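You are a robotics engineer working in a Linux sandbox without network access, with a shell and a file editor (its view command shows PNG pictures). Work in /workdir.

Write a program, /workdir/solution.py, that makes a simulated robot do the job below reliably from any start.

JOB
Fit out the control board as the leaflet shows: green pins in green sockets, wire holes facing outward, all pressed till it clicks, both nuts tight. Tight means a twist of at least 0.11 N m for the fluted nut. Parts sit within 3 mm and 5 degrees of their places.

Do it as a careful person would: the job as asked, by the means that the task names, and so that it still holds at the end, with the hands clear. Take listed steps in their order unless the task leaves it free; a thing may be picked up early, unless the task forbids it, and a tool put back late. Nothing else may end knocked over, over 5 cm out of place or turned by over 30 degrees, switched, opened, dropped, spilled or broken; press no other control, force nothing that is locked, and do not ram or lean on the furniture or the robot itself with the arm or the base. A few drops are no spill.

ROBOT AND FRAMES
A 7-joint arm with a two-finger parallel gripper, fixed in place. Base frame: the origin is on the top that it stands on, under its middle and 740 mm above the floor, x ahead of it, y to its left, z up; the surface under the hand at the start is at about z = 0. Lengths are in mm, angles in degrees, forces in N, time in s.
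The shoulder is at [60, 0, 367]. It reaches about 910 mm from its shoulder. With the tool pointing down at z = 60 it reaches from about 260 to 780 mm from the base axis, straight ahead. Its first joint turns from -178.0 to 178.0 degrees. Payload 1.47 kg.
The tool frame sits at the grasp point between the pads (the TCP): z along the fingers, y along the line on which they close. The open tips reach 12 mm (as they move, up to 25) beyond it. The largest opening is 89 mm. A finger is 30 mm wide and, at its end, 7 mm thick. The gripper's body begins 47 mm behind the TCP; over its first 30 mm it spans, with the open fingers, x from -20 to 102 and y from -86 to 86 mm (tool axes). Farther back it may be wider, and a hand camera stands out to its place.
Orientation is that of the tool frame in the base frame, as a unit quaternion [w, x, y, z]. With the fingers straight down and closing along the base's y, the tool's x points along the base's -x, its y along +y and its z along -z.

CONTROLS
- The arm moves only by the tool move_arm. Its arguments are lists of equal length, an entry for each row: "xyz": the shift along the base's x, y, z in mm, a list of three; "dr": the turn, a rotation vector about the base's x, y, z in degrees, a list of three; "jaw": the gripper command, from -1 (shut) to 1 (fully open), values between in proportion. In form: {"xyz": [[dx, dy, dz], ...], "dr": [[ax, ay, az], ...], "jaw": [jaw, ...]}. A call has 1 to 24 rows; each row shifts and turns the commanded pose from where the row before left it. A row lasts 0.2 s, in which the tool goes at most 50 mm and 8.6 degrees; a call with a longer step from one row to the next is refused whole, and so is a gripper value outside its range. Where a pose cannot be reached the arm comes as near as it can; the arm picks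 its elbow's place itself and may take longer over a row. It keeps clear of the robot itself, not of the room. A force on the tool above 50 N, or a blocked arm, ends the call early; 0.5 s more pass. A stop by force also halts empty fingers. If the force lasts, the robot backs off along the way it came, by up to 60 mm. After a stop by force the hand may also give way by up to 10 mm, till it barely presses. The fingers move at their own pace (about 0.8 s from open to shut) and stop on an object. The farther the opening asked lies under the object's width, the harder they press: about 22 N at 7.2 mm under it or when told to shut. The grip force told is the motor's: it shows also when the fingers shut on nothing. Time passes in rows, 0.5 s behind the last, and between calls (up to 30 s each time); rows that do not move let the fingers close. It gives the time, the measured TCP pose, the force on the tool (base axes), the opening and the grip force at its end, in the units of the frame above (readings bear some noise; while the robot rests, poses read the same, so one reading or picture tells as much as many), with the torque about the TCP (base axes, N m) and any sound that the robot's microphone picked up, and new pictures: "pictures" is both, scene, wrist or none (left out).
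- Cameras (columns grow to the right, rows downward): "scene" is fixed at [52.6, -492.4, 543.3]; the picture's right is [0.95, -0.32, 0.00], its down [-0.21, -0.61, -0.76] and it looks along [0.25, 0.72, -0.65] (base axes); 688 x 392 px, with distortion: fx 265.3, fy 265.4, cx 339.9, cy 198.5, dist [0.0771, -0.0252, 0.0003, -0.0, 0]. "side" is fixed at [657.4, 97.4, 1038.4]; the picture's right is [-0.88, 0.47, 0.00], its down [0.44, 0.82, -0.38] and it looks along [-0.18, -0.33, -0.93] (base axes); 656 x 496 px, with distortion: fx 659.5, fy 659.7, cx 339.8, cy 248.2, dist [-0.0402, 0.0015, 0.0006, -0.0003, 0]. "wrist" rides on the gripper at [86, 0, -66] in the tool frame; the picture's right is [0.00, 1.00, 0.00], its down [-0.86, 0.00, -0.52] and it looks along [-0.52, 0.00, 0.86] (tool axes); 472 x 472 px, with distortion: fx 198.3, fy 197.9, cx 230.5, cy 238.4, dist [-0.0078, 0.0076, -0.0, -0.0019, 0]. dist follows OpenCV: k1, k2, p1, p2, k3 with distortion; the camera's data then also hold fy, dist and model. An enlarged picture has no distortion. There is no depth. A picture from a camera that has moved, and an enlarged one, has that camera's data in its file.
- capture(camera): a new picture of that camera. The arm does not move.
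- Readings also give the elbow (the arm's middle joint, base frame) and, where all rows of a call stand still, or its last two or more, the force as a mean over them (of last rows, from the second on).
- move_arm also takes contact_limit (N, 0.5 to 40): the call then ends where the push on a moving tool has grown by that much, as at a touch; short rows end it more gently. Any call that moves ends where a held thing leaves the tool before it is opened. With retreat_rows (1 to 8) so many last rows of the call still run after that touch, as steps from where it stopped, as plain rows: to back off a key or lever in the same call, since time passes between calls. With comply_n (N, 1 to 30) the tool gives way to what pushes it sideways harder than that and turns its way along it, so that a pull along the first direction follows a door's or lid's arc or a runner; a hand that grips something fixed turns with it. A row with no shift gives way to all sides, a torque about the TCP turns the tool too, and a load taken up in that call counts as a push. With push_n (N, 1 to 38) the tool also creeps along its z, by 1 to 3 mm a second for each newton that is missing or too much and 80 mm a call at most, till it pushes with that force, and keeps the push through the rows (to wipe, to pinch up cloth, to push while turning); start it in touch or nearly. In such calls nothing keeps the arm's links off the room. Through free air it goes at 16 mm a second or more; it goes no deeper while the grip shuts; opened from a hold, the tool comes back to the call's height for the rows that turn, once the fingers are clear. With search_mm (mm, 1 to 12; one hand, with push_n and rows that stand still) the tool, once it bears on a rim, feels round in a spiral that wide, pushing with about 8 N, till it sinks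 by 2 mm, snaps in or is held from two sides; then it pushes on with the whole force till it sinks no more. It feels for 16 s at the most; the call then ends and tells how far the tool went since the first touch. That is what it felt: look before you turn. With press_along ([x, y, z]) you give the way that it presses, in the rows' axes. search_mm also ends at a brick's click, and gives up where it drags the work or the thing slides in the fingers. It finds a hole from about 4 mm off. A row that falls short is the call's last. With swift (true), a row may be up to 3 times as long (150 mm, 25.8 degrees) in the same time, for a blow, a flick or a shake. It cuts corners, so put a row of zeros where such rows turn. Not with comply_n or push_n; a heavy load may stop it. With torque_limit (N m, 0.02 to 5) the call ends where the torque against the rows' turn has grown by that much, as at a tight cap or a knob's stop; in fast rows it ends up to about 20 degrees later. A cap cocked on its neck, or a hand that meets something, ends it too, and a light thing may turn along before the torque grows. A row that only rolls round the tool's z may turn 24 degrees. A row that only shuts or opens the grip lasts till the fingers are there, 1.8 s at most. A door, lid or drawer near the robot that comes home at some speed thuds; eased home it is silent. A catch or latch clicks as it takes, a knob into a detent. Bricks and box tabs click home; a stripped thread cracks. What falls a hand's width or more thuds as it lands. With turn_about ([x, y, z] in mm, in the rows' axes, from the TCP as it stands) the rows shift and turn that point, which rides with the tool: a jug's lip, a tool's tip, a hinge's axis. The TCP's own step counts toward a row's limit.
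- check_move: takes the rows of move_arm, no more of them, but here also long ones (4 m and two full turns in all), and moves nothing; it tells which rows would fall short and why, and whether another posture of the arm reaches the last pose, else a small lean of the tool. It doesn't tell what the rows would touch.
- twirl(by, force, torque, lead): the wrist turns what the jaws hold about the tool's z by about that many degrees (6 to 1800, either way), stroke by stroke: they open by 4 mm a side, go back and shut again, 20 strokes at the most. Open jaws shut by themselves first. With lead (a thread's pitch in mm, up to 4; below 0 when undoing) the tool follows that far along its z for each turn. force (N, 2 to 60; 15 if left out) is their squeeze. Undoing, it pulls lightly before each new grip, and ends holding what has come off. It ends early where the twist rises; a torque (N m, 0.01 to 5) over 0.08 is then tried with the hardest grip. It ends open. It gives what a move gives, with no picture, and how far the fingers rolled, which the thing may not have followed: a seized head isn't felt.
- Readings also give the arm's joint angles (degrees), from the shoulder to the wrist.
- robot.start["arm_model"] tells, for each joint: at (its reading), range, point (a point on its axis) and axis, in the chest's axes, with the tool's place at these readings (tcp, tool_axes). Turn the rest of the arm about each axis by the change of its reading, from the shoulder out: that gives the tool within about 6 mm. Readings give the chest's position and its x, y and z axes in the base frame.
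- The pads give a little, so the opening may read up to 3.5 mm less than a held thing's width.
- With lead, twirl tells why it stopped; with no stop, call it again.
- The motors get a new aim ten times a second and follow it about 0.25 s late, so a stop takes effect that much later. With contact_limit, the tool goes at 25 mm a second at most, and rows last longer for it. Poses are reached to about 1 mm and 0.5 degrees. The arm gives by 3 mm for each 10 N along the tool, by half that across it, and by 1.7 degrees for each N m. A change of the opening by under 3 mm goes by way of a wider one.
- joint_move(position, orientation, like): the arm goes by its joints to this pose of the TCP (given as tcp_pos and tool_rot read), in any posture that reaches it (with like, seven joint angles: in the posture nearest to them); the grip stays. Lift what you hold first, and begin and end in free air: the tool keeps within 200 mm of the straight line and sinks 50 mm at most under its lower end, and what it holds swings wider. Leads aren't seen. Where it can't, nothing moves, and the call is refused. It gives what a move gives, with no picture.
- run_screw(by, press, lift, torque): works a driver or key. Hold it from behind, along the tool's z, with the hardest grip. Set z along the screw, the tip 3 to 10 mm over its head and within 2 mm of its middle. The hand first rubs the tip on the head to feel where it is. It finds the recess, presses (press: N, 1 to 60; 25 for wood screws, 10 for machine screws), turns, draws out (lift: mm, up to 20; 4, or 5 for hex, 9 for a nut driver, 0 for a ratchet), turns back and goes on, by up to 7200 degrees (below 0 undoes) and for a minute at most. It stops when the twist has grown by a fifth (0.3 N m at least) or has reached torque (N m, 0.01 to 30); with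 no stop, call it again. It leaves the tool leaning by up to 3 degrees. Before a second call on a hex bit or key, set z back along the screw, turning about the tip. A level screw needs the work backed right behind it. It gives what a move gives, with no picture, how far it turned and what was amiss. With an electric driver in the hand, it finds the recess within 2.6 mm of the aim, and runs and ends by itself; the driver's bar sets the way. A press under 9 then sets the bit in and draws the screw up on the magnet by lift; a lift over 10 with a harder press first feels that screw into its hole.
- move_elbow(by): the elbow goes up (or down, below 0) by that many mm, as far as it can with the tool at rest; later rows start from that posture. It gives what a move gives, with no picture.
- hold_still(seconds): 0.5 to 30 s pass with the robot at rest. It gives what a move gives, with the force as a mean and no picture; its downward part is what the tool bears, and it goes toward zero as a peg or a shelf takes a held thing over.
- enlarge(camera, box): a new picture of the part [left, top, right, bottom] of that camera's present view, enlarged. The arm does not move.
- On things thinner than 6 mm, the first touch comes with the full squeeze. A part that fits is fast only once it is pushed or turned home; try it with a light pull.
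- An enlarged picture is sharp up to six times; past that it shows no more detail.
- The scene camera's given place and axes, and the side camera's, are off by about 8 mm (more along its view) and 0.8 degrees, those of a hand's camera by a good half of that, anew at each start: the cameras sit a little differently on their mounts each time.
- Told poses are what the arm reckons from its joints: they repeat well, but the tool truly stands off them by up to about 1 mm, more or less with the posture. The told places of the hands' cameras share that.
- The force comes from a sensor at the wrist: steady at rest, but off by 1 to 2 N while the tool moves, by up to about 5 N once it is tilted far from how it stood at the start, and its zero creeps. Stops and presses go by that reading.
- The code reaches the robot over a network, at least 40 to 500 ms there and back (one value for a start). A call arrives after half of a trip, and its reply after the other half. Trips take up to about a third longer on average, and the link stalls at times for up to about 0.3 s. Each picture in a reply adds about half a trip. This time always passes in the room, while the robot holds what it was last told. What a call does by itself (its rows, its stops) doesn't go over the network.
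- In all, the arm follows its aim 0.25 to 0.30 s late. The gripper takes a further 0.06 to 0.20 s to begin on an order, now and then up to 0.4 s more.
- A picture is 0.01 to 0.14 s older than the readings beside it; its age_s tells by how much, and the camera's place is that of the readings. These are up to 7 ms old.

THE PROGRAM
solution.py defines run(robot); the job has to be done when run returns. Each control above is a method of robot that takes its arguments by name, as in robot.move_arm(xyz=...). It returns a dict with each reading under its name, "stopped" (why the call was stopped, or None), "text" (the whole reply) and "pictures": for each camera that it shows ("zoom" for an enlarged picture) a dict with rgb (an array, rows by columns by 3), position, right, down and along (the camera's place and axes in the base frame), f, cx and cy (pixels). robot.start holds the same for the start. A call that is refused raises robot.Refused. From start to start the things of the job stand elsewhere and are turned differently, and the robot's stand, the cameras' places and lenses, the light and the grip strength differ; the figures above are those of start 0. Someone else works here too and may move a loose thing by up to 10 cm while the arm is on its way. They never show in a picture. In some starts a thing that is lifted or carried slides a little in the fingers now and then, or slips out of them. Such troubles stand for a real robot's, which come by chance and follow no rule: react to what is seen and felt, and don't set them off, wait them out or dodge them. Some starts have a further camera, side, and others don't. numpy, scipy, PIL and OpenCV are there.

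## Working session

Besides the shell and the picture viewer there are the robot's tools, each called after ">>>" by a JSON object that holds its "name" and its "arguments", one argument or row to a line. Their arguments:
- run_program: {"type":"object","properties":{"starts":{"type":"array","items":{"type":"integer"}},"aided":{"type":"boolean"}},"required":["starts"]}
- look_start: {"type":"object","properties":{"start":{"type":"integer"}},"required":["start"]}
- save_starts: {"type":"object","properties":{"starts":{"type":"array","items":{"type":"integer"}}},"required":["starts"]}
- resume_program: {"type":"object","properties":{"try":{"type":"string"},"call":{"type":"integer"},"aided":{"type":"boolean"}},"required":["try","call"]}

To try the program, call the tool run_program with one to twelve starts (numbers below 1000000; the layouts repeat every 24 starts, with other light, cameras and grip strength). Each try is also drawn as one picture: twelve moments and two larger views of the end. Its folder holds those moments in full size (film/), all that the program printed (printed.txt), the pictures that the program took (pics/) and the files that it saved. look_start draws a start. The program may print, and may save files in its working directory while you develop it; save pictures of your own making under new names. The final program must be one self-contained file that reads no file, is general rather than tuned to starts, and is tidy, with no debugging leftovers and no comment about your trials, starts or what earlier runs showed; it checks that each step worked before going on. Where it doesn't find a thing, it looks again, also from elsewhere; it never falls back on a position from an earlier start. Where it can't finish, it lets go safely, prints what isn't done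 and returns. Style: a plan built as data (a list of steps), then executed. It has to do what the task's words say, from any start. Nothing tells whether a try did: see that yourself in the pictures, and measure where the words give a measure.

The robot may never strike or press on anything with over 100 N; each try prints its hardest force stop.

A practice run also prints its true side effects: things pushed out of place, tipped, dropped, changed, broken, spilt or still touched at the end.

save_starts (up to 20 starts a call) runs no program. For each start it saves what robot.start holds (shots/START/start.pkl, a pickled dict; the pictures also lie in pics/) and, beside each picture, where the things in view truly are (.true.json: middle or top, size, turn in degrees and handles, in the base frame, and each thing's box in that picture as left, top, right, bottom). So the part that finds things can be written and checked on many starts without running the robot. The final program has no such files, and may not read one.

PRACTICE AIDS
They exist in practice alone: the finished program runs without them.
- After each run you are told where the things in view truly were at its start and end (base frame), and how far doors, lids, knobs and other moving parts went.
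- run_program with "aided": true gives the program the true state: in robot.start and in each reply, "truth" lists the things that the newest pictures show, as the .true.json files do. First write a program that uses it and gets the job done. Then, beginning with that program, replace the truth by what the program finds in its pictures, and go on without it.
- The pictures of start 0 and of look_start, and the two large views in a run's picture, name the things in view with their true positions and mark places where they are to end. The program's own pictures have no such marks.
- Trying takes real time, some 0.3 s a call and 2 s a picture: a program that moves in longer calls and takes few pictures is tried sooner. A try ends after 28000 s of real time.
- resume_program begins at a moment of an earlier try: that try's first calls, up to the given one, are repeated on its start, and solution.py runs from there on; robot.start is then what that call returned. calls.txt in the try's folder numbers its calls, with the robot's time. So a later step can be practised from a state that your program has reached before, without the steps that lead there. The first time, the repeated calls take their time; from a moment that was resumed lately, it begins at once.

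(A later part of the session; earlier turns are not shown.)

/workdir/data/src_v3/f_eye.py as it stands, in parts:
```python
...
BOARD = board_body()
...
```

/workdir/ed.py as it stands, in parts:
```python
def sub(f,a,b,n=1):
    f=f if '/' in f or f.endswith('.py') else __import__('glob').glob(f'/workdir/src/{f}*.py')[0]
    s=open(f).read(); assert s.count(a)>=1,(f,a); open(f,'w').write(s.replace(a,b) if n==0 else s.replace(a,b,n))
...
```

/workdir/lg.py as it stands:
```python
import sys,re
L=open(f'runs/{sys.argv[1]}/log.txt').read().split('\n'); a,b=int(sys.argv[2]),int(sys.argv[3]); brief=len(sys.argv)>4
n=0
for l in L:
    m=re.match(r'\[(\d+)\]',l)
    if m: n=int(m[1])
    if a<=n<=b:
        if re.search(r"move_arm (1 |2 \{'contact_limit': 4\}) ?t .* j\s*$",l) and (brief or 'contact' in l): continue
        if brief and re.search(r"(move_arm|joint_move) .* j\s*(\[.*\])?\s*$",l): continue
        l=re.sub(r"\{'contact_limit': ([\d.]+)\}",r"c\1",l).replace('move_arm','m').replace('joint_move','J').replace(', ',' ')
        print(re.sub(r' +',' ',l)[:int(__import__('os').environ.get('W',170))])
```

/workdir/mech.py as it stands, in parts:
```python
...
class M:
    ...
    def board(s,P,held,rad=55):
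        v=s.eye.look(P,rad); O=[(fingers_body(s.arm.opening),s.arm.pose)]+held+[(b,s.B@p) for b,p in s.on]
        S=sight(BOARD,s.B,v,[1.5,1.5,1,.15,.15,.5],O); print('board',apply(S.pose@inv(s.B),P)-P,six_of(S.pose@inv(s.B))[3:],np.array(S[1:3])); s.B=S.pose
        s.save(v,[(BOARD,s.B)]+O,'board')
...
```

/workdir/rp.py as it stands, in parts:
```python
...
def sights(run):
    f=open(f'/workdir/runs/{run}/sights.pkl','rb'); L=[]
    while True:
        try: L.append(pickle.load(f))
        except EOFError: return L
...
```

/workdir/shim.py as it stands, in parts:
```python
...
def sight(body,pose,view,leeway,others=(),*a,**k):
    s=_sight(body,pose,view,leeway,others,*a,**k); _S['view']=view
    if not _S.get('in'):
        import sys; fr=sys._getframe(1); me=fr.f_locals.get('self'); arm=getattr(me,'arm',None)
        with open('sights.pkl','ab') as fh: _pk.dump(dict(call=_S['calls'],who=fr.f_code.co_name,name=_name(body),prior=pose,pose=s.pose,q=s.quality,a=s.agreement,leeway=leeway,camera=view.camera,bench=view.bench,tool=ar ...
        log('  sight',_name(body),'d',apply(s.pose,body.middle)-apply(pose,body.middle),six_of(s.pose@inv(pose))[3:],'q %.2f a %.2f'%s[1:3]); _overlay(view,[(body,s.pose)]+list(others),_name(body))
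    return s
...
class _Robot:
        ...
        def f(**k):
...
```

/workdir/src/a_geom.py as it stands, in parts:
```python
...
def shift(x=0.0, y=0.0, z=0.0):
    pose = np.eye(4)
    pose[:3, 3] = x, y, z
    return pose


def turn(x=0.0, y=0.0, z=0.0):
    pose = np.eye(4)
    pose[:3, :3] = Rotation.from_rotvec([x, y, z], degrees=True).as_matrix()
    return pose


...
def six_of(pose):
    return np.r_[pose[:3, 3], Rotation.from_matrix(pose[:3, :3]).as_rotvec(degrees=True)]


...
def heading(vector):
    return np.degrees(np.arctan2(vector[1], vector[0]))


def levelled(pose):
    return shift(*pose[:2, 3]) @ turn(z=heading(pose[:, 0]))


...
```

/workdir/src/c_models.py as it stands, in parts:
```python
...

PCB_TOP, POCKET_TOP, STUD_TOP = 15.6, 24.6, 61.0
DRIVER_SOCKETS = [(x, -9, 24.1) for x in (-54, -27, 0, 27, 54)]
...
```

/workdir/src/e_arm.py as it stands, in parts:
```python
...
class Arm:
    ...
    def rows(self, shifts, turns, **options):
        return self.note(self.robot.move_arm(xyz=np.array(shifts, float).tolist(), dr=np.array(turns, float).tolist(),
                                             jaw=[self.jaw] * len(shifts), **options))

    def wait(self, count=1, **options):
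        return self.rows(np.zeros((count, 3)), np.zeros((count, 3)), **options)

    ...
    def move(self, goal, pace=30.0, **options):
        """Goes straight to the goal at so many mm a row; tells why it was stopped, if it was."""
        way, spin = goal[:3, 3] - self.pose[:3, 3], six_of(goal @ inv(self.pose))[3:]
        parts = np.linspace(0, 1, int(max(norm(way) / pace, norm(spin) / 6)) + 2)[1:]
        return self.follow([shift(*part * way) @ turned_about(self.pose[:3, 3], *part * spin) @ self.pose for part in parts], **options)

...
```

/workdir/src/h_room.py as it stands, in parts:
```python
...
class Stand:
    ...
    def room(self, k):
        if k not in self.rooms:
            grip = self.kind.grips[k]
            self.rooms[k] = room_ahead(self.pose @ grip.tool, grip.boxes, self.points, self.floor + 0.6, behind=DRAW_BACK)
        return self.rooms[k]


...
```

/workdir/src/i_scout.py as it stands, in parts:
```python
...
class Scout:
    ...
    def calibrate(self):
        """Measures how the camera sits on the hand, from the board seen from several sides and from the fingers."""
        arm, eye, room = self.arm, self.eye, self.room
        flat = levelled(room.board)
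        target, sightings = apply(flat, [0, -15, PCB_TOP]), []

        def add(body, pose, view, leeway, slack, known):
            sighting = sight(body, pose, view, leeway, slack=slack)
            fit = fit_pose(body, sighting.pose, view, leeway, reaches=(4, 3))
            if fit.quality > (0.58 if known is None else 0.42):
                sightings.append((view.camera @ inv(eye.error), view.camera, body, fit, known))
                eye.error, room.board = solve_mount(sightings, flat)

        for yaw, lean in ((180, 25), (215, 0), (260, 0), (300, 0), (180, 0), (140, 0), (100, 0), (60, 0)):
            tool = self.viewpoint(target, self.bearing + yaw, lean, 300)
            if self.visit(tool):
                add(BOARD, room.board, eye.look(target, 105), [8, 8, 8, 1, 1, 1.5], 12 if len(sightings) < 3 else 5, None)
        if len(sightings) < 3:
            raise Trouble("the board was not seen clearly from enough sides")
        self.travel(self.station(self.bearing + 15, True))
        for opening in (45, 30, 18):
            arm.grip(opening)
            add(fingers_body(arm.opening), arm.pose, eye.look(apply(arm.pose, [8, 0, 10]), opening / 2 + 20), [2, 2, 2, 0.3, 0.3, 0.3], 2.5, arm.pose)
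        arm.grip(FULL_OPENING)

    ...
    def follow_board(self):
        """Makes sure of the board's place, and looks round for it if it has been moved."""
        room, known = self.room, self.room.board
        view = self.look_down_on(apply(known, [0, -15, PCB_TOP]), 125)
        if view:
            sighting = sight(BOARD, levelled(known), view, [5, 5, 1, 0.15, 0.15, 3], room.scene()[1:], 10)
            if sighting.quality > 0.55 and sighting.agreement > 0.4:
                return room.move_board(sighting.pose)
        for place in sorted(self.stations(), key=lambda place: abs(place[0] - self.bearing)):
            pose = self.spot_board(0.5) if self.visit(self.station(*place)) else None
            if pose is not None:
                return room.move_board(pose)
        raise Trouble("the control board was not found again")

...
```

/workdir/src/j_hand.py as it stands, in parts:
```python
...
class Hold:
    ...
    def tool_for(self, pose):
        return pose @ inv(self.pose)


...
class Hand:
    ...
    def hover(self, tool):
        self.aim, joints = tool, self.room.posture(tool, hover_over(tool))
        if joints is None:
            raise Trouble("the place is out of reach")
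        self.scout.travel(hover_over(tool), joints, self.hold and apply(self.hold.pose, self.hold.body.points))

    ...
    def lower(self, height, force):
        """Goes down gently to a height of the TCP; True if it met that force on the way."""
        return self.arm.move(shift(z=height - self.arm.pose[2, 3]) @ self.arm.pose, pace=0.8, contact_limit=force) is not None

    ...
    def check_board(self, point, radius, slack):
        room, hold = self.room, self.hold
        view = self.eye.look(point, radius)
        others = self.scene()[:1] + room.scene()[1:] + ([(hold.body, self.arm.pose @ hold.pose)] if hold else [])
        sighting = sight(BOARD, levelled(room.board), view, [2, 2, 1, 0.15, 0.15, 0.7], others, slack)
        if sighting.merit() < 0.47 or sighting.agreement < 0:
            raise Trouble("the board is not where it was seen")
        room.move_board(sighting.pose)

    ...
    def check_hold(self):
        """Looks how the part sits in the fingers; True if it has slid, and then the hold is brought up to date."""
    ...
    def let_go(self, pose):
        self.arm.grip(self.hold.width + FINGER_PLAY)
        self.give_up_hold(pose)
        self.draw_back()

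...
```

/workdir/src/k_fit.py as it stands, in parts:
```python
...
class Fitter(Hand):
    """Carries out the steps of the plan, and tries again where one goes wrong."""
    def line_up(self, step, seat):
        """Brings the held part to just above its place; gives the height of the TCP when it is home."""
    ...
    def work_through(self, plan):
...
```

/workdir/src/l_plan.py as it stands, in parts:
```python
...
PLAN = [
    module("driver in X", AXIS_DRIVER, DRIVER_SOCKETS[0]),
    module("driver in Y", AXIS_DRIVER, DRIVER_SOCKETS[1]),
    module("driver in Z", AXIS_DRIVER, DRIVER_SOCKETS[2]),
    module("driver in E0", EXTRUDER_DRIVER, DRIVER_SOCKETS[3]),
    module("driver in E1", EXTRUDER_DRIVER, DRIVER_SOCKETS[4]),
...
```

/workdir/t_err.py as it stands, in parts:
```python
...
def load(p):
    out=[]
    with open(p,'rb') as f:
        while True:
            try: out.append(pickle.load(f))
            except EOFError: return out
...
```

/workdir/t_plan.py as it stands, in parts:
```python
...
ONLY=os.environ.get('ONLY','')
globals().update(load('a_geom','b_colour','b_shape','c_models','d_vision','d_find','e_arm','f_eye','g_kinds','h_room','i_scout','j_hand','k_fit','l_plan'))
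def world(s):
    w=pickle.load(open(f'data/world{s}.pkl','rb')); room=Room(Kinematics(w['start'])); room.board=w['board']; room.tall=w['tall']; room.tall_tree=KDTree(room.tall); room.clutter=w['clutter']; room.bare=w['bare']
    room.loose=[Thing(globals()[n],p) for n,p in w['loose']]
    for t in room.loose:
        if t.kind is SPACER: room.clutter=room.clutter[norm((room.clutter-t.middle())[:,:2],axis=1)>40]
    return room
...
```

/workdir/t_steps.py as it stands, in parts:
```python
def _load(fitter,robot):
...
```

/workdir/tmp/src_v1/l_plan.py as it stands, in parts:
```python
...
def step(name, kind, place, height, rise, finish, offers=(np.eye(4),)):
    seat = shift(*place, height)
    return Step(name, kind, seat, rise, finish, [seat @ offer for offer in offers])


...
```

View /workdir/tmp/a.jpg

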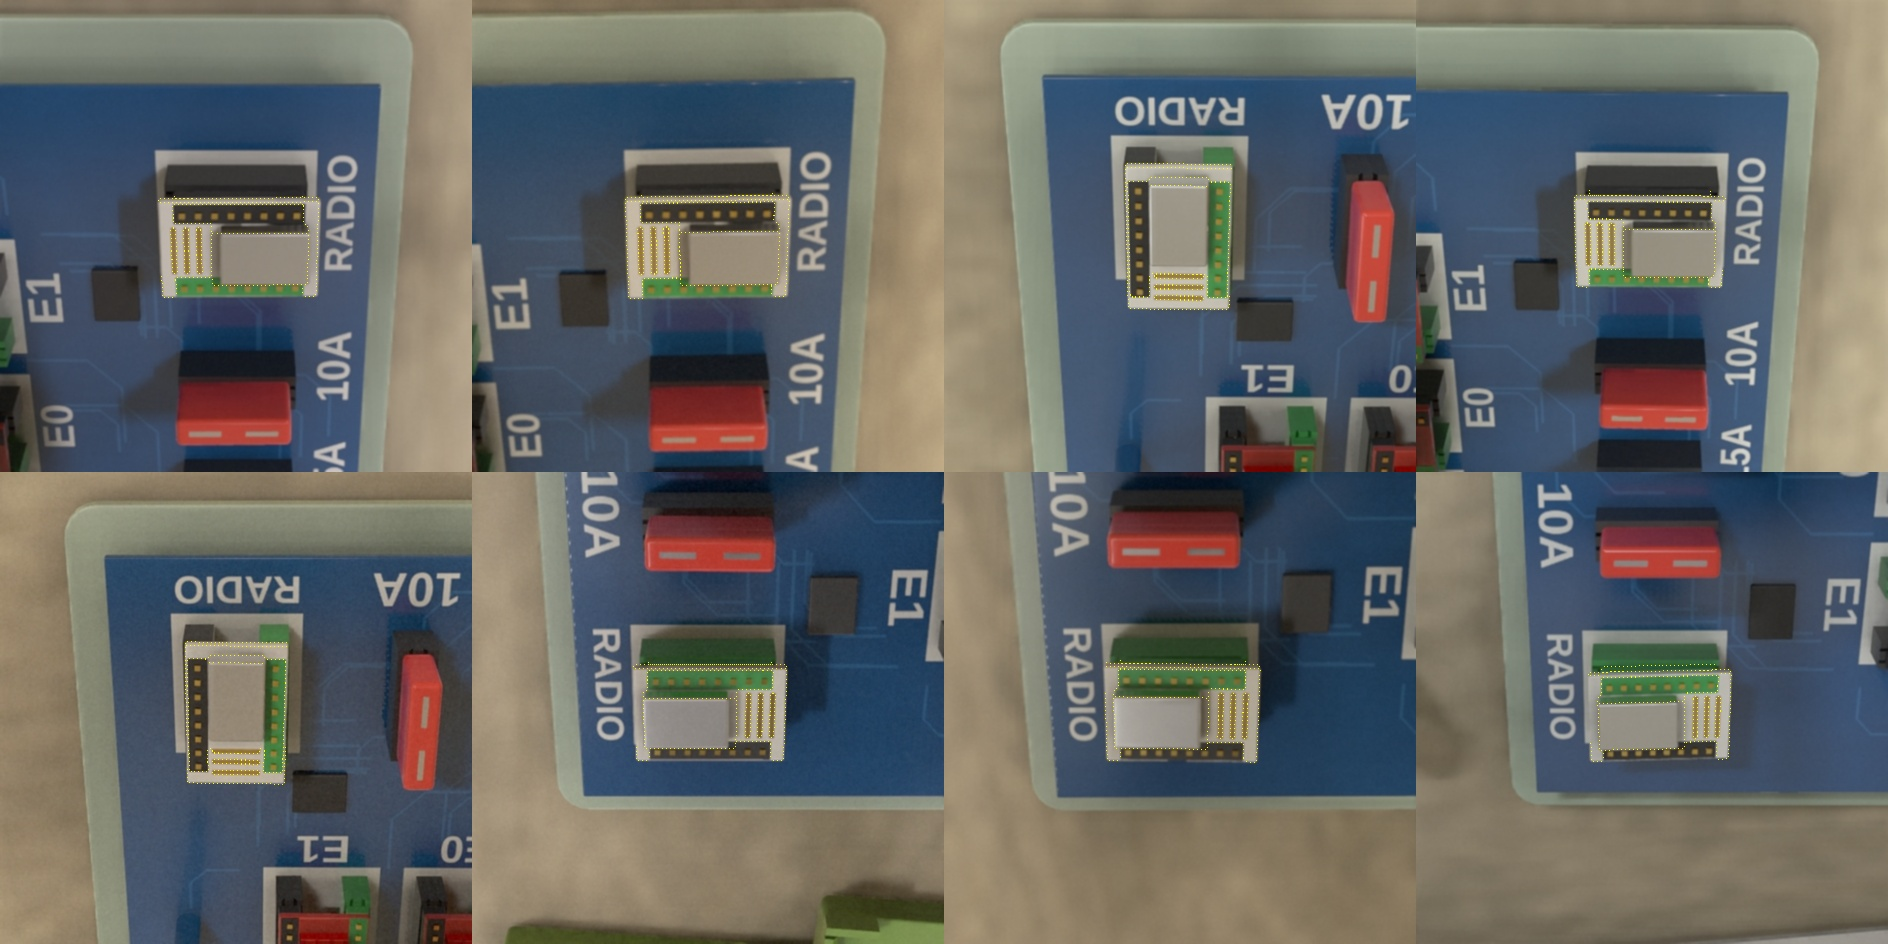

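```bash
cd /workdir/runs/022_start8; python3 ../../mont.py ../../tmp/a.jpg 4 1 v0663_RADIO.jpg v0671_slide.jpg v0672_BOARD.jpg v0683_slide.jpg v0690_BOARD.jpg v0705_BOARD.jpg v0706_RADIO.jpg v0713_RADIO.jpg; cat ../../mont.py | head -20
```

```text
import sys, cv2, numpy as np
def mont(files,out,cols=2,scale=1.0,label=True):
    ims=[cv2.imread(f) if isinstance(f,str) else f for f in files]
    ims=[cv2.resize(i,None,fx=scale,fy=scale,interpolation=cv2.INTER_AREA if scale<1 else cv2.INTER_CUBIC) for i in ims]
    h=max(i.shape[0] for i in ims); w=max(i.shape[1] for i in ims)
    rows=(len(ims)+cols-1)//cols
    M=np.zeros((rows*h,cols*w,3),np.uint8)
    for k,i in enumerate(ims):
        r,c=divmod(k,cols); M[r*h:r*h+i.shape[0],c*w:c*w+i.shape[1]]=i
        if label and isinstance(files[k],str):
            p=files[k].split('/'); t=(p[-3] if len(p)>2 else '')+'/'+p[-1][:-4]
            cv2.putText(M,t,(c*w+3,r*h+12),0,0.4,(0,255,255),1)
    cv2.imwrite(out,M)
if __name__=='__main__':
    mont(sys.argv[4:],sys.argv[1],int(sys.argv[2]),float(sys.argv[3]))
```

View /workdir/tmp/a.jpg

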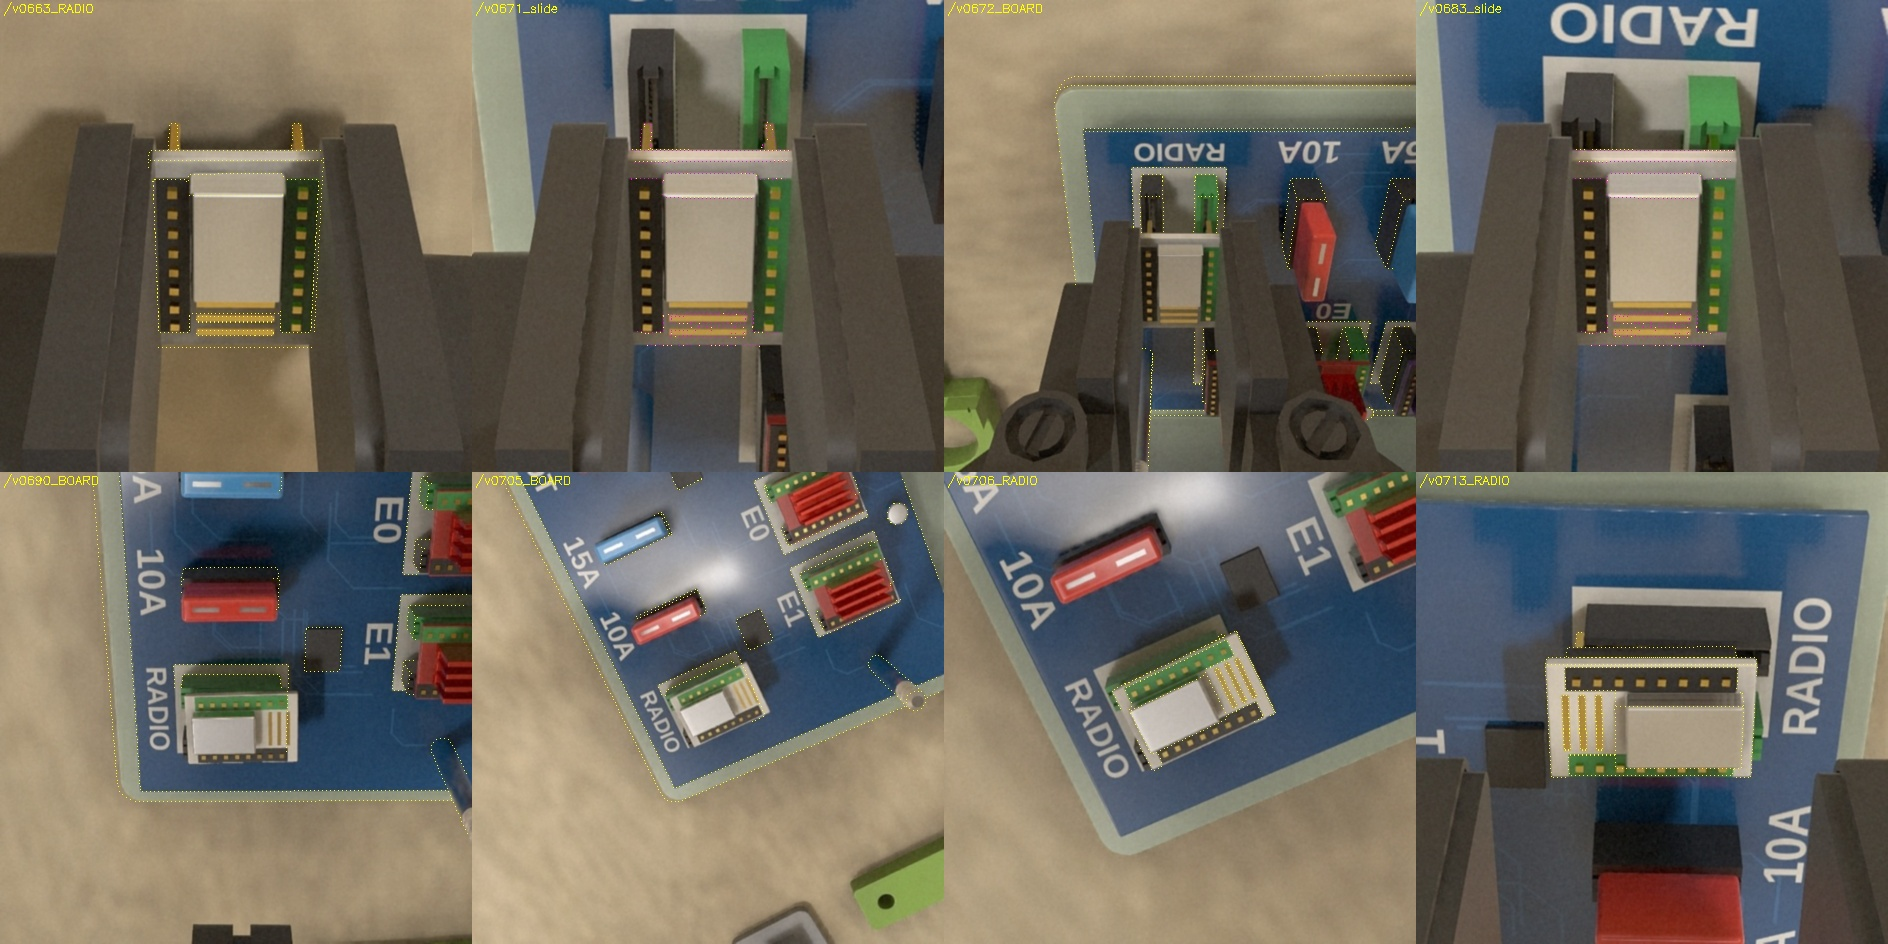

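```bash
cd /workdir; cp -r src data/src_v41; cat ed.py t_steps.py; ls data
```

```text
def sub(f,a,b,n=1):
    f=f if '/' in f or f.endswith('.py') else __import__('glob').glob(f'/workdir/src/{f}*.py')[0]
    s=open(f).read(); assert s.count(a)>=1,(f,a); open(f,'w').write(s.replace(a,b) if n==0 else s.replace(a,b,n))
def cut(f,a,b,new):
    f=f if '/' in f or f.endswith('.py') else __import__('glob').glob(f'/workdir/src/{f}*.py')[0]
    s=open(f).read(); i=s.index(a); j=s.index(b,i+1) if b else len(s); open(f,'w').write(s[:i]+new+s[j:])
def _load(fitter,robot):
    import glob
    for f in glob.glob('/workdir/data/world*.pkl'):
        w=_pk.load(open(f,'rb'))
        if np.allclose(w['start']['tcp_pos'],robot.start['tcp_pos'],atol=.3) and np.allclose(w['start']['joint angles'],robot.start['joint angles'],atol=.3): break
    else: raise SystemExit('no world')
    room=fitter.room; room.board=w['board']; room.tall=w['tall']; room.tall_tree=KDTree(room.tall); room.clutter=w['clutter']; room.bare=w['bare']
    room.loose=[Thing(globals()[n],p) for n,p in w['loose']]
    for t in room.loose:
        if t.kind is SPACER: room.clutter=room.clutter[norm((room.clutter-t.middle())[:,:2],axis=1)>40]
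    fitter.eye.error=w['error']; fitter.eye.bench=w['bench']; fitter.scout.bearing=w['bearing']
    fitter.arm.move(shift(z=max(0.0, 380 - fitter.arm.pose[2, 3])) @ fitter.arm.pose)
    T=fitter.scout.station(w['bearing']+30,True); fitter.arm.swing(room.posture(T),T)
def run(robot):
    robot=_Robot(robot); t=_tm.time(); fitter=Fitter(robot); _load(fitter,robot)
    try:
        fitter.work_through([PLAN[k] for k in eval(open('/workdir/steps.txt').read())])
    except Trouble as e: print('NOT DONE',e)
    fitter.withdraw()
    print('real %.0f'%(_tm.time()-t))
0.pkl
1.pkl
10.pkl
11.pkl
2.pkl
3.pkl
4.pkl
5.pkl
6.pkl
7.pkl
8.pkl
9.pkl
cal.pkl
col.pkl
src_v3
src_v41
w021_5.pkl
w021_6.pkl
w021_7.pkl
w021_8.pkl
world0.pkl
world1.pkl
world10.pkl
world11.pkl
world2.pkl
world3.pkl
world4.pkl
world5.pkl
world6.pkl
world7.pkl
world8.pkl
world9.pkl
```

```bash
cd /workdir; python3 - <<'E'
from ed import *
sub('a_geom',"""def levelled(pose):
    return shift(*pose[:2, 3]) @ turn(z=heading(pose[:, 0]))
""","""def levelled(pose, height):
    return shift(*pose[:2, 3], height) @ turn(z=heading(pose[:, 0]))
""")
sub('c_models',"PCB_TOP, POCKET_TOP, STUD_TOP = 15.6, 24.6, 61.0","BOARD_LEVEL, PCB_TOP, POCKET_TOP, STUD_TOP = 0.35, 15.6, 24.6, 61.0")
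sub('i_scout',"flat = levelled(room.board)","flat = levelled(room.board, BOARD_LEVEL)")
sub('i_scout',"sight(BOARD, levelled(known), view, [5, 5, 1, 0.15, 0.15, 3]","sight(BOARD, levelled(known, BOARD_LEVEL), view, [5, 5, 1, 0.15, 0.15, 3]")
sub('j_hand',"sight(BOARD, levelled(room.board), view, [2, 2, 1, 0.15, 0.15, 0.7]","sight(BOARD, levelled(room.board, BOARD_LEVEL), view, [2, 2, 0.04, 0.1, 0.1, 0.7]")
E
cat > t_x.py <<'E'
def run(robot):
    robot=_Robot(robot); f=Fitter(robot); _load(f,robot); arm=f.arm
    def probe(self,step,seat):
        self.hover(self.hold.tool_for(self.room.board@seat)); home=self.line_up(step,seat)
        arm.move(shift(z=home+7-arm.pose[2,3])@arm.pose,pace=2); out=[]; f0=np.array(arm.wait(3)['contact_force']); p0=arm.pose[:3,3].copy()
        for k in range(30):
            r=arm.rows([[0,0,-0.5],[0,0,0],[0,0,0]],np.zeros((3,3))); F=np.array(r['contact_force'])-f0
            out.append('%.1f:%.1f(%.1f,%.1f|%.1f,%.1f)%s'%(arm.pose[2,3]-home,F[2],*(arm.pose[:3,:3].T@F)[:2],*(arm.pose[:3,:3].T@(arm.pose[:3,3]-p0))[:2],'*' if r.get('heard') else ''))
            if arm.clicked or F[2]>18: break
        print(step.name,' '.join(out)); self.check_hold(); self.lower(arm.pose[2,3]+0.01,5) if 0 else None
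        arm.move(shift(z=F[2]/3.3*0.8)@arm.pose,pace=1); self.let_go(self.room.board@seat)
    for k in (10,0):
        PLAN[k].put=probe
    try: f.work_through([PLAN[10],PLAN[0]])
    except Trouble as e: print('NOT DONE',e)
E
python3 build.py shim.py t_steps.py t_x.py; cat build.py
```

```text
import glob,sys
code=''.join(open(f).read() for f in sorted(glob.glob('/workdir/src/*.py'))).rstrip()+'\n'
for extra in sys.argv[1:]: code+='\n\n'+open(f'/workdir/{extra}').read()
open('/workdir/solution.py','w').write(code)
```

>>> {"name": "run_program", "arguments": {
  "starts": [0,4,9,11],
  "aided": true
}}

```text
start 0: the program ran to its end; ended at 153 s after 101 calls; force stops 0; side effects: none; picture: runs/023_start0/film.png
truly, at the start (base frame, mm): control board middle [455.0, -267.0, 31.0], turned 176.0 degrees; tall spacer middle [569.0, -123.0, 16.0], turned 70.0 degrees; tall spacer middle [766.0, -412.0, 16.0], turned -148.0 degrees; fan bracket middle [285.0, -295.0, 7.0], turned -92.0 degrees; axis driver middle [648.0, -263.0, 11.0], turned 144.0 degrees; axis driver middle [646.0, -83.0, 11.0], turned 150.0 degrees; axis driver middle [710.0, -171.0, 11.0], turned 11.0 degrees; extruder driver middle [649.0, -199.0, 11.0], turned -46.0 degrees; extruder driver middle [329.0, -57.0, 11.0], turned -19.0 degrees; radio module middle [593.0, -348.0, 7.0], turned 104.0 degrees; terminal block middle [112.0, -177.0, 12.0], turned -62.0 degrees; terminal block middle [482.0, -72.0, 12.0], turned 101.0 degrees; terminal block middle [292.0, -45.0, 12.0], turned -133.0 degrees; flat fuse middle [217.0, -253.0, 3.0], turned -57.0 degrees; flat fuse middle [410.0, -84.0, 3.0], turned -171.0 degrees; fluted nut middle [126.0, -321.0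, 6.0], turned -53.0 degrees
truly, at the end (base frame, mm): control board middle [455.0, -267.0, 31.0], turned 176.0 degrees; tall spacer middle [569.0, -123.0, 16.0], turned 70.0 degrees; tall spacer middle [766.0, -412.0, 16.0], turned -148.0 degrees; fan bracket middle [285.0, -295.0, 7.0], turned -92.0 degrees; axis driver middle [648.0, -263.0, 11.0], turned 144.0 degrees; axis driver middle [509.0, -261.0, 29.0], turned 176.0 degrees; axis driver middle [710.0, -171.0, 11.0], turned 11.0 degrees; extruder driver middle [649.0, -199.0, 11.0], turned -46.0 degrees; extruder driver middle [329.0, -57.0, 11.0], turned -19.0 degrees; radio module middle [389.0, -202.0, 25.0], turned 176.0 degrees; terminal block middle [112.0, -177.0, 12.0], turned -62.0 degrees; terminal block middle [482.0, -72.0, 12.0], turned 101.0 degrees; terminal block middle [292.0, -45.0, 12.0], turned -133.0 degrees; flat fuse middle [217.0, -253.0, 3.0], turned -57.0 degrees; flat fuse middle [410.0, -84.0, 3.0], turned -171.0 degrees; fluted nut middle [126.0, -321.0, 6.0], turned -53.0 degrees
radio module 6.4:-0.1(0.0,0.1|0.0,0.0) 5.9:1.2(0.2,-0.4|-0.0,-0.1) 6.0:1.1(-0.1,-0.7|-0.0,-0.3) 5.7:1.7(-0.3,-0.3|-0.0,-0.3) 5.2:2.2(-0.3,-0.1|-0.0,-0.3) 4.7:3.5(0.0,0.1|-0.1,-0.2) 4.7:3.5(0.0,0.2|-0.1,-0.2) 4.5:5.0(1.1,-0.6|-0.1,-0.1) 4.5:4.8(1.0,-0.6|-0.1,-0.1) 3.8:7.0(1.1,0.9|-0.0,-0.3) 3.8:7.0(1.0,0.9|-0.0,-0.3) 3.8:7.6(1.8,-0.0|-0.0,-0.3) 3.2:8.7(2.1,0.1|-0.0,-0.2) 3.2:8.7(2.3,0.1|-0.0,-0.2) 2.8:9.9(2.6,1.5|-0.0,-0.3) 2.7:10.3(3.0,0.3|-0.0,-0.2) 2.0:12.2(3.6,0.7|0.0,-0.5) 2.0:12.4(3.7,0.6|0.0,-0.5) 1.8:13.0(4.0,0.7|-0.1,-0.5) 1.8:13.0(3.8,0.6|-0.1,-0.5) -0.9:9.8(2.8,0.0|-0.2,-0.5)*
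driver in X 5.8:0.0(-0.1,0.1|-0.1,0.1) 5.9:0.1(0.0,0.3|0.0,0.1) 5.9:-0.1(0.2,0.1|0.0,0.1) 4.9:-0.1(0.1,-0.0|0.3,-0.0) 4.9:-0.3(-0.0,0.0|0.3,-0.0) 3.8:-0.1(-0.0,-0.3|0.2,-0.0) 3.8:0.0(0.1,-0.0|0.2,-0.0) 2.8:-0.2(-0.1,-0.1|-0.0,0.0) 2.8:-0.2(0.1,0.1|-0.0,0.0) 1.6:0.1(0.2,0.1|0.2,0.2) 1.6:-0.1(0.0,0.1|0.2,0.1) 1.3:1.8(-0.0,-0.1|-0.1,0.0) 1.3:2.2(0.0,-0.1|0.1,0.1) 1.3:2.7(0.2,0.2|-0.0,0.1) 0.3:3.2(0.3,0.5|0.1,0.2)*

start 4: the program ran to its end; ended at 197 s after 128 calls; force stops 0; side effects: none; picture: runs/023_start4/film.png
truly, at the start (base frame, mm): control board middle [450.0, -263.0, 31.0], turned 180.0 degrees; tall spacer middle [522.0, -92.0, 16.0], turned 18.0 degrees; tall spacer middle [661.0, -312.0, 16.0], turned -108.0 degrees; fan bracket middle [303.0, -291.0, 7.0], turned -89.0 degrees; axis driver middle [542.0, -138.0, 11.0], turned 53.0 degrees; axis driver middle [619.0, -255.0, 11.0], turned 81.0 degrees; axis driver middle [461.0, -384.0, 11.0], turned 25.0 degrees; extruder driver middle [689.0, -181.0, 11.0], turned -78.0 degrees; extruder driver middle [624.0, -364.0, 11.0], turned -35.0 degrees; radio module middle [760.0, -198.0, 7.0], turned 105.0 degrees; terminal block middle [415.0, -112.0, 12.0], turned 104.0 degrees; terminal block middle [569.0, -101.0, 12.0], turned -28.0 degrees; terminal block middle [248.0, -103.0, 12.0], turned -6.0 degrees; flat fuse middle [478.0, -91.0, 3.0], turned -108.0 degrees; flat fuse middle [347.0, -112.0, 3.0], turned 67.0 degrees; fluted nut middle [217.0, -260.0, 6.0], turned -113.0 degrees
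truly, at the end (base frame, mm): control board middle [450.0, -263.0, 31.0], turned -180.0 degrees; tall spacer middle [522.0, -92.0, 16.0], turned 18.0 degrees; tall spacer middle [661.0, -312.0, 16.0], turned -108.0 degrees; fan bracket middle [303.0, -291.0, 7.0], turned -89.0 degrees; axis driver middle [504.0, -253.0, 29.0], turned 180.0 degrees; axis driver middle [619.0, -255.0, 11.0], turned 81.0 degrees; axis driver middle [461.0, -384.0, 11.0], turned 25.0 degrees; extruder driver middle [689.0, -181.0, 11.0], turned -78.0 degrees; extruder driver middle [624.0, -364.0, 11.0], turned -35.0 degrees; radio module middle [380.0, -202.0, 26.0], turned -180.0 degrees; terminal block middle [415.0, -112.0, 12.0], turned 104.0 degrees; terminal block middle [569.0, -101.0, 12.0], turned -28.0 degrees; terminal block middle [248.0, -103.0, 12.0], turned -6.0 degrees; flat fuse middle [478.0, -91.0, 3.0], turned -108.0 degrees; flat fuse middle [347.0, -112.0, 3.0], turned 67.0 degrees; fluted nut middle [217.0, -260.0, 6.0], turned -113.0 degrees
radio module 6.9:0.0(0.0,0.0|0.0,0.0) 6.1:0.1(-0.2,0.0|0.2,-0.2) 6.1:0.2(-0.2,0.0|0.2,-0.2) 5.6:1.7(0.1,0.1|-0.0,-0.1) 5.6:1.6(0.0,-0.1|-0.0,-0.1) 5.2:2.3(0.3,0.2|-0.0,-0.1) 4.9:2.8(0.3,0.2|0.1,-0.2) 4.3:4.2(0.8,0.4|0.3,-0.0) 4.3:4.3(0.8,0.5|0.3,-0.0) 4.1:5.7(1.2,0.9|0.3,-0.1) 4.1:5.8(1.3,0.8|0.3,-0.1) 3.4:7.8(1.8,1.1|0.2,-0.4) 3.4:7.7(1.9,1.1|0.2,-0.4) 3.3:8.1(1.8,0.1|0.2,-0.3) 2.8:8.9(2.0,0.2|-0.0,-0.1) 2.8:8.9(2.0,0.2|-0.0,-0.1) 2.6:10.0(2.3,0.2|-0.0,-0.1) 2.5:10.0(2.4,0.3|-0.0,-0.1) 2.0:11.9(2.9,0.8|0.2,-0.4) 2.0:11.8(2.9,0.7|0.2,-0.4) 1.8:12.7(3.3,1.0|0.2,-0.4) -0.3:10.2(2.5,0.4|0.3,-0.3)*
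driver in X 6.7:0.0(0.0,0.0|0.0,0.0) 6.0:0.1(0.0,0.2|-0.2,-0.0) 6.0:-0.1(0.0,0.1|-0.2,-0.0) 6.0:0.0(0.0,0.1|-0.2,-0.0) 5.0:0.0(0.1,-0.0|-0.1,-0.1) 5.0:0.1(0.0,0.2|-0.1,-0.1) 4.1:0.1(-0.4,0.1|-0.4,-0.2) 4.0:0.1(-0.7,0.1|-0.4,-0.2) 2.7:0.0(-0.5,0.1|-0.3,-0.0) 2.7:0.0(-0.3,0.1|-0.3,-0.0) 1.7:-0.1(-0.2,0.0|-0.5,-0.2) 1.8:0.0(0.0,0.0|-0.5,-0.2) 1.2:1.2(-0.1,-0.1|-0.7,-0.3) 1.1:2.5(0.3,0.0|-0.6,-0.3) 1.1:2.5(0.0,0.0|-0.6,-0.3) 0.0:3.3(0.8,0.3|-0.7,-0.3)*

start 9: the program ran to its end; ended at 171 s after 105 calls; force stops 0; side effects: none; picture: runs/023_start9/film.png
truly, at the start (base frame, mm): control board middle [530.0, -293.0, 31.0], turned -175.0 degrees; tall spacer middle [779.0, -229.0, 16.0], turned -27.0 degrees; tall spacer middle [838.0, -204.0, 16.0], turned 121.0 degrees; fan bracket middle [380.0, -291.0, 7.0], turned -90.0 degrees; axis driver middle [453.0, -119.0, 11.0], turned -113.0 degrees; axis driver middle [684.0, -220.0, 11.0], turned -137.0 degrees; axis driver middle [596.0, 0.0, 11.0], turned -92.0 degrees; extruder driver middle [655.0, -78.0, 11.0], turned 147.0 degrees; extruder driver middle [680.0, -322.0, 11.0], turned -49.0 degrees; radio module middle [652.0, -157.0, 7.0], turned 125.0 degrees; terminal block middle [283.0, -263.0, 12.0], turned 93.0 degrees; terminal block middle [560.0, -38.0, 12.0], turned -161.0 degrees; terminal block middle [263.0, -209.0, 12.0], turned 93.0 degrees; flat fuse middle [437.0, -34.0, 3.0], turned 63.0 degrees; flat fuse middle [511.0, -77.0, 3.0], turned -147.0 degrees; fluted nut middle [443.0, -161.0, 6.0], turned -36.0 degrees
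truly, at the end (base frame, mm): control board middle [530.0, -293.0, 31.0], turned -175.0 degrees; tall spacer middle [779.0, -229.0, 16.0], turned -27.0 degrees; tall spacer middle [838.0, -204.0, 16.0], turned 121.0 degrees; fan bracket middle [380.0, -291.0, 7.0], turned -90.0 degrees; axis driver middle [453.0, -119.0, 11.0], turned -113.0 degrees; axis driver middle [684.0, -220.0, 11.0], turned -137.0 degrees; axis driver middle [583.0, -279.0, 29.0], turned -175.0 degrees; extruder driver middle [655.0, -78.0, 11.0], turned 147.0 degrees; extruder driver middle [680.0, -322.0, 11.0], turned -49.0 degrees; radio module middle [455.0, -239.0, 26.0], turned -175.0 degrees; terminal block middle [283.0, -263.0, 12.0], turned 93.0 degrees; terminal block middle [560.0, -38.0, 12.0], turned -161.0 degrees; terminal block middle [263.0, -209.0, 12.0], turned 93.0 degrees; flat fuse middle [437.0, -34.0, 3.0], turned 63.0 degrees; flat fuse middle [511.0, -77.0, 3.0], turned -147.0 degrees; fluted nut middle [443.0, -161.0, 6.0], turned -36.0 degrees
radio module 6.3:0.1(0.2,0.0|-0.1,-0.0) 6.3:-0.1(0.4,-0.3|-0.1,-0.0) 5.7:0.9(-0.8,-0.4|0.0,-0.2) 5.3:2.3(-1.4,0.6|-0.1,-0.0) 5.3:2.1(-1.5,0.7|-0.1,-0.0) 5.1:2.0(-1.2,0.3|-0.1,-0.1) 4.9:2.3(-1.0,0.2|-0.1,-0.1) 4.3:3.7(-1.4,0.7|0.0,-0.1) 4.3:3.6(-0.9,0.6|0.0,-0.1) 4.2:5.0(-0.9,0.9|0.0,-0.2) 3.8:6.8(0.3,1.3|0.0,-0.3) 3.8:6.8(0.1,1.4|0.0,-0.3) 3.7:7.8(0.4,1.6|-0.3,-0.4) 3.1:8.7(0.7,1.3|0.0,-0.6) 3.1:8.4(0.7,1.7|0.0,-0.6) 2.8:9.5(1.6,1.8|0.1,-0.7) 2.8:9.9(1.5,1.8|0.1,-0.7) 2.7:10.2(1.4,2.1|0.1,-0.7) 1.8:11.5(1.9,2.6|-0.1,-0.6) 1.8:11.6(1.9,2.1|-0.1,-0.6) 1.6:12.4(2.3,2.9|-0.1,-0.6) 0.0:10.8(1.9,2.0|0.2,-0.9)*
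driver in X 6.0:0.1(-0.4,-0.4|-0.3,0.1) 6.1:-0.1(-0.3,-0.2|-0.3,-0.0) 6.1:0.2(-0.4,-0.2|-0.3,0.1) 5.1:0.0(-0.3,-0.6|0.0,0.1) 5.1:0.2(-0.4,-0.8|0.0,0.1) 4.6:0.9(-1.2,-0.7|-0.4,-0.0) 4.5:0.7(-1.4,-1.1|-0.4,-0.0) 3.4:1.1(-1.3,-2.4|-0.6,0.1) 3.2:0.7(-1.7,-2.6|-0.6,0.1) 2.1:1.1(-1.4,-2.6|-0.5,0.2) 1.9:0.4(-1.4,-2.4|-0.5,0.2) 1.3:1.4(-0.8,-1.7|-0.5,-0.0) 1.2:2.0(-0.3,-1.0|-0.5,-0.1) 1.1:3.2(-0.3,-2.4|-0.6,0.1) 0.5:2.7(-2.3,-2.0|-0.8,-0.3)*

start 11: the program ran to its end; ended at 246 s after 182 calls; force stops 0; side effects: none; picture: runs/023_start11/film.png
truly, at the start (base frame, mm): control board middle [524.0, -280.0, 31.0], turned -96.0 degrees; tall spacer middle [399.0, -336.0, 16.0], turned 45.0 degrees; tall spacer middle [804.0, -250.0, 16.0], turned 15.0 degrees; fan bracket middle [342.0, -282.0, 7.0], turned -90.0 degrees; axis driver middle [612.0, -140.0, 11.0], turned 5.0 degrees; axis driver middle [861.0, -177.0, 11.0], turned 73.0 degrees; axis driver middle [504.0, -41.0, 11.0], turned -29.0 degrees; extruder driver middle [653.0, -357.0, 11.0], turned -13.0 degrees; extruder driver middle [493.0, -121.0, 11.0], turned 109.0 degrees; radio module middle [685.0, -67.0, 7.0], turned -102.0 degrees; terminal block middle [423.0, -121.0, 12.0], turned -161.0 degrees; terminal block middle [283.0, -2.0, 12.0], turned 1.0 degrees; terminal block middle [393.0, -211.0, 12.0], turned 142.0 degrees; flat fuse middle [363.0, -93.0, 3.0], turned 109.0 degrees; flat fuse middle [169.0, -220.0, 3.0], turned -40.0 degrees; fluted nut middle [277.0, -211.0, 6.0], turned -101.0 degrees
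truly, at the end (base frame, mm): control board middle [524.0, -279.0, 31.0], turned -96.0 degrees; tall spacer middle [399.0, -336.0, 16.0], turned 45.0 degrees; tall spacer middle [804.0, -250.0, 16.0], turned 15.0 degrees; fan bracket middle [342.0, -282.0, 7.0], turned -90.0 degrees; axis driver middle [612.0, -140.0, 11.0], turned 5.0 degrees; axis driver middle [861.0, -177.0, 11.0], turned 73.0 degrees; axis driver middle [520.0, -224.0, 29.0], turned -96.0 degrees; extruder driver middle [653.0, -357.0, 11.0], turned -13.0 degrees; extruder driver middle [493.0, -121.0, 11.0], turned 109.0 degrees; radio module middle [457.0, -343.0, 25.0], turned -96.0 degrees; terminal block middle [423.0, -121.0, 12.0], turned -161.0 degrees; terminal block middle [283.0, -2.0, 12.0], turned 1.0 degrees; terminal block middle [393.0, -211.0, 12.0], turned 142.0 degrees; flat fuse middle [363.0, -93.0, 3.0], turned 109.0 degrees; flat fuse middle [169.0, -220.0, 3.0], turned -40.0 degrees; fluted nut middle [277.0, -211.0, 6.0], turned -101.0 degrees
radio module 6.5:0.2(-0.1,-0.1|0.0,0.0) 5.9:0.8(0.7,-1.1|-0.2,0.2) 5.9:0.7(0.7,-1.1|-0.2,0.2) 5.4:1.6(-1.2,-0.9|-0.3,0.2) 5.4:1.5(-1.1,-0.9|-0.2,0.2) 4.5:3.2(0.1,0.4|-0.4,0.0) 4.5:3.3(0.2,0.4|-0.4,0.0) 4.5:4.0(-0.5,-0.1|-0.3,0.1) 4.4:4.1(-0.4,-0.2|-0.3,0.1) 4.2:5.7(0.1,0.3|-0.4,0.1) 4.2:5.7(0.1,0.3|-0.4,0.1) 3.7:7.6(1.0,0.9|-0.4,0.1) 3.6:7.4(0.9,0.9|-0.4,0.1) 3.2:7.7(1.1,1.0|-0.5,0.0) 3.1:8.2(1.3,1.2|-0.4,0.1) 2.6:8.6(1.5,1.4|-0.5,0.1) 2.6:8.6(1.6,1.3|-0.5,0.1) 2.3:10.4(2.2,1.9|-0.7,-0.1) 2.3:10.5(2.1,1.8|-0.7,-0.1) 1.9:12.0(3.0,2.3|-0.8,-0.1) 1.8:12.8(3.3,2.4|-0.8,-0.1) 1.8:12.6(3.2,2.5|-0.8,-0.1) -0.1:10.5(2.3,2.0|-0.8,0.2)*
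driver in X 7.5:0.1(0.1,-0.1|0.0,0.0) 6.5:0.1(0.1,-0.0|-0.1,0.0) 6.5:-0.1(0.1,-0.1|-0.1,0.0) 6.2:2.1(0.0,-0.3|-0.3,-0.1) 6.2:2.8(0.2,-0.2|-0.4,-0.1) 6.2:4.7(1.0,0.1|-0.6,-0.1) 6.1:4.5(0.5,-0.2|-0.8,0.1) 6.0:6.2(1.0,-0.9|-0.9,-0.3) 6.0:5.8(0.4,-0.4|-1.2,-0.2) 2.6:0.0(-0.1,-0.2|0.1,0.3) 2.4:0.0(0.1,0.1|-0.3,0.1) 1.1:-0.1(0.0,0.1|-0.5,0.1) 1.1:0.0(0.1,-0.1|-0.5,0.1) 0.2:0.2(-0.0,-0.1|-0.6,0.1) 0.2:0.2(-0.0,-0.2|-0.5,0.1) 0.1:2.4(0.3,0.1|-0.7,0.0) 0.1:2.5(0.1,-0.1|-0.7,0.0) 0.1:4.7(1.1,0.4|-0.9,0.0) 0.4:4.4(0.7,0.4|-1.1,0.2) 0.3:5.9(-0.1,0.7|-1.1,0.1) 0.3:5.9(0.1,0.7|-1.1,0.1) 0.3:5.9(-0.1,0.7|-1.1,0.1) 0.3:7.7(0.5,1.0|-1.2,0.1) 0.2:9.9(1.5,1.3|-1.5,0.0) 0.0:9.6(1.1,1.3|-1.7,0.0) 0.0:9.4(0.7,1.2|-1.9,0.1) 0.0:11.7(2.4,1.8|-2.6,0.2) 0.0:11.1(0.6,1.8|-2.9,0.3) 0.0:12.9(1.4,2.0|-3.1,0.2) -0.1:12.7(0.9,2.0|-3.3,-0.1)
driver in X: the part did not click home
driver in X 5.9:0.5(-0.1,-0.1|0.0,0.2) 5.9:0.7(-0.1,0.0|0.0,0.3) 5.8:2.4(0.3,0.0|-0.1,0.2) 5.8:2.5(0.1,-0.0|-0.1,0.2) 3.9:0.3(0.1,-2.6|-0.2,-0.8) 3.8:0.1(0.0,-2.7|-0.3,-0.6) 3.7:0.0(-0.1,-2.7|-0.3,-0.6) 2.5:0.4(0.2,-2.5|-0.5,-0.7) 2.6:0.0(-0.6,-2.4|0.0,-0.7) 1.9:0.2(0.2,-2.7|-0.3,-0.6) 1.8:0.1(0.0,-2.6|-0.4,-0.6) 1.2:0.8(-0.4,-2.5|-0.0,-0.6) 1.2:0.9(-0.5,-2.6|0.1,-0.6) 1.1:2.2(0.7,-2.4|-0.4,-0.6) 1.0:3.4(0.1,-2.2|-0.3,-0.6) 0.9:3.2(0.1,-2.2|-0.3,-0.6) -0.1:4.1(0.6,-2.3|0.0,-1.1)*
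```

```bash
cd /workdir; W=200 python3 lg.py 023_start11 44 75 b | head -50; python3 - <<'E'
from rp import *
import pickle
for f in ['data/world11.pkl','runs/022_start11/world.pkl']:
    w=pickle.load(open(f,'rb')); print(six_of(w['error']))
E
```

```text
[49] m 3 t 71.4 [457.8 -343.7 51.8] F [-2.2 0.8 10.9] w 16.4 14.8 j {'heard': 'snap'} 
[50] slide [-0.06 0. -0.05] pitch 0.0 gain 0.002 n 540 1.1s
[50] -- check_hold TRUE radio module d [-1.11 -0.8 0.33] yaw -96.0 tilt 1 2s
[55] sight BOARD d [ 0.2 -0.08 -0. ] [ 0.01 -0.02 0.02] q 0.69 a 0.75
[56] sight RADIO d [0.11 0. 0.38] [ 0.05 0.35 -0.24] q 0.84 a 0.31
[56] -- height_seen 0.4 flip q 0.84/0.48 a 0.31/-0.26 TRUE radio module d [-0.8 -0.8 -0.92] yaw -96.0 tilt 1 2s
[56] -- attempt DONE radio module 60s
[56] -- standing_in False 0s
[56] -- choose driver in X: at [505.4 -40.94 11.51] lean 0/0 w 8.9 area 136 0s
[60] sight AXIS_DRIVER d [-0.91 0.95 -0. ] [0. 0. 0.11] q 0.82 a 0.73
[60] search AXIS_DRIVER 1 at [504.5 -39.93 11.4 ] yaw -30 tilt 0 q 0.82 a 0.73 0.4s
[60] sight AXIS_DRIVER d [ 0.2 0.36 -0.97] [ 0.68 -0.27 0.04] q 0.83 a 0.73
[60] -- look_again flip q 0.82/0.72 a 0.73/0.20 yaw -30 TRUE axis driver d [-0.48 -1.02 -0.51] yaw -29.0 tilt 0 1s
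[62] sight AXIS_DRIVER d [-0.17 0.2 -0. ] [ 0. -0. -0.11] q 0.84 a 0.76
[62] -- look_again flip q 0.84/0.77 a 0.76/0.23 yaw -30 TRUE axis driver d [-0.32 -1.22 -0.51] yaw -29.0 tilt 0 1s
[67] sight AXIS_DRIVER d [ 1.15 -0.28 0. ] [ 0. 0. -0.16] q 0.58 a 0.46
[67] -- close_on vs plan [ 0.28 -1.13 0.48 -0. 0.47 0.16] marks 274 z 0.5 TRUE axis driver d [-2.31 -0.46 -0.51] yaw -30.0 tilt 0 3s
[72] slide [0. 0. 0.] pitch -0.5 gain 0.002 n 274 0.5s
[72] -- check_hold TRUE axis driver d [-1.38 1.16 -0.64] yaw -96.0 tilt 0 1s
[73] sight BOARD d [-0.39 0.53 0.01] [ 0.01 -0.01 -0.02] q 0.74 a 0.67
[75] slide [0. 0. 0.] pitch 0.0 gain 0.000 n 274 0.5s
[75] -- check_hold TRUE axis driver d [-1.12 1.34 -0.33] yaw -96.0 tilt 0 1s
[-1.22  8.91 -8.05 -0.56 -0.52  0.11]
[-3.67  8.7  -8.15 -0.61 -0.13 -0.33]
```

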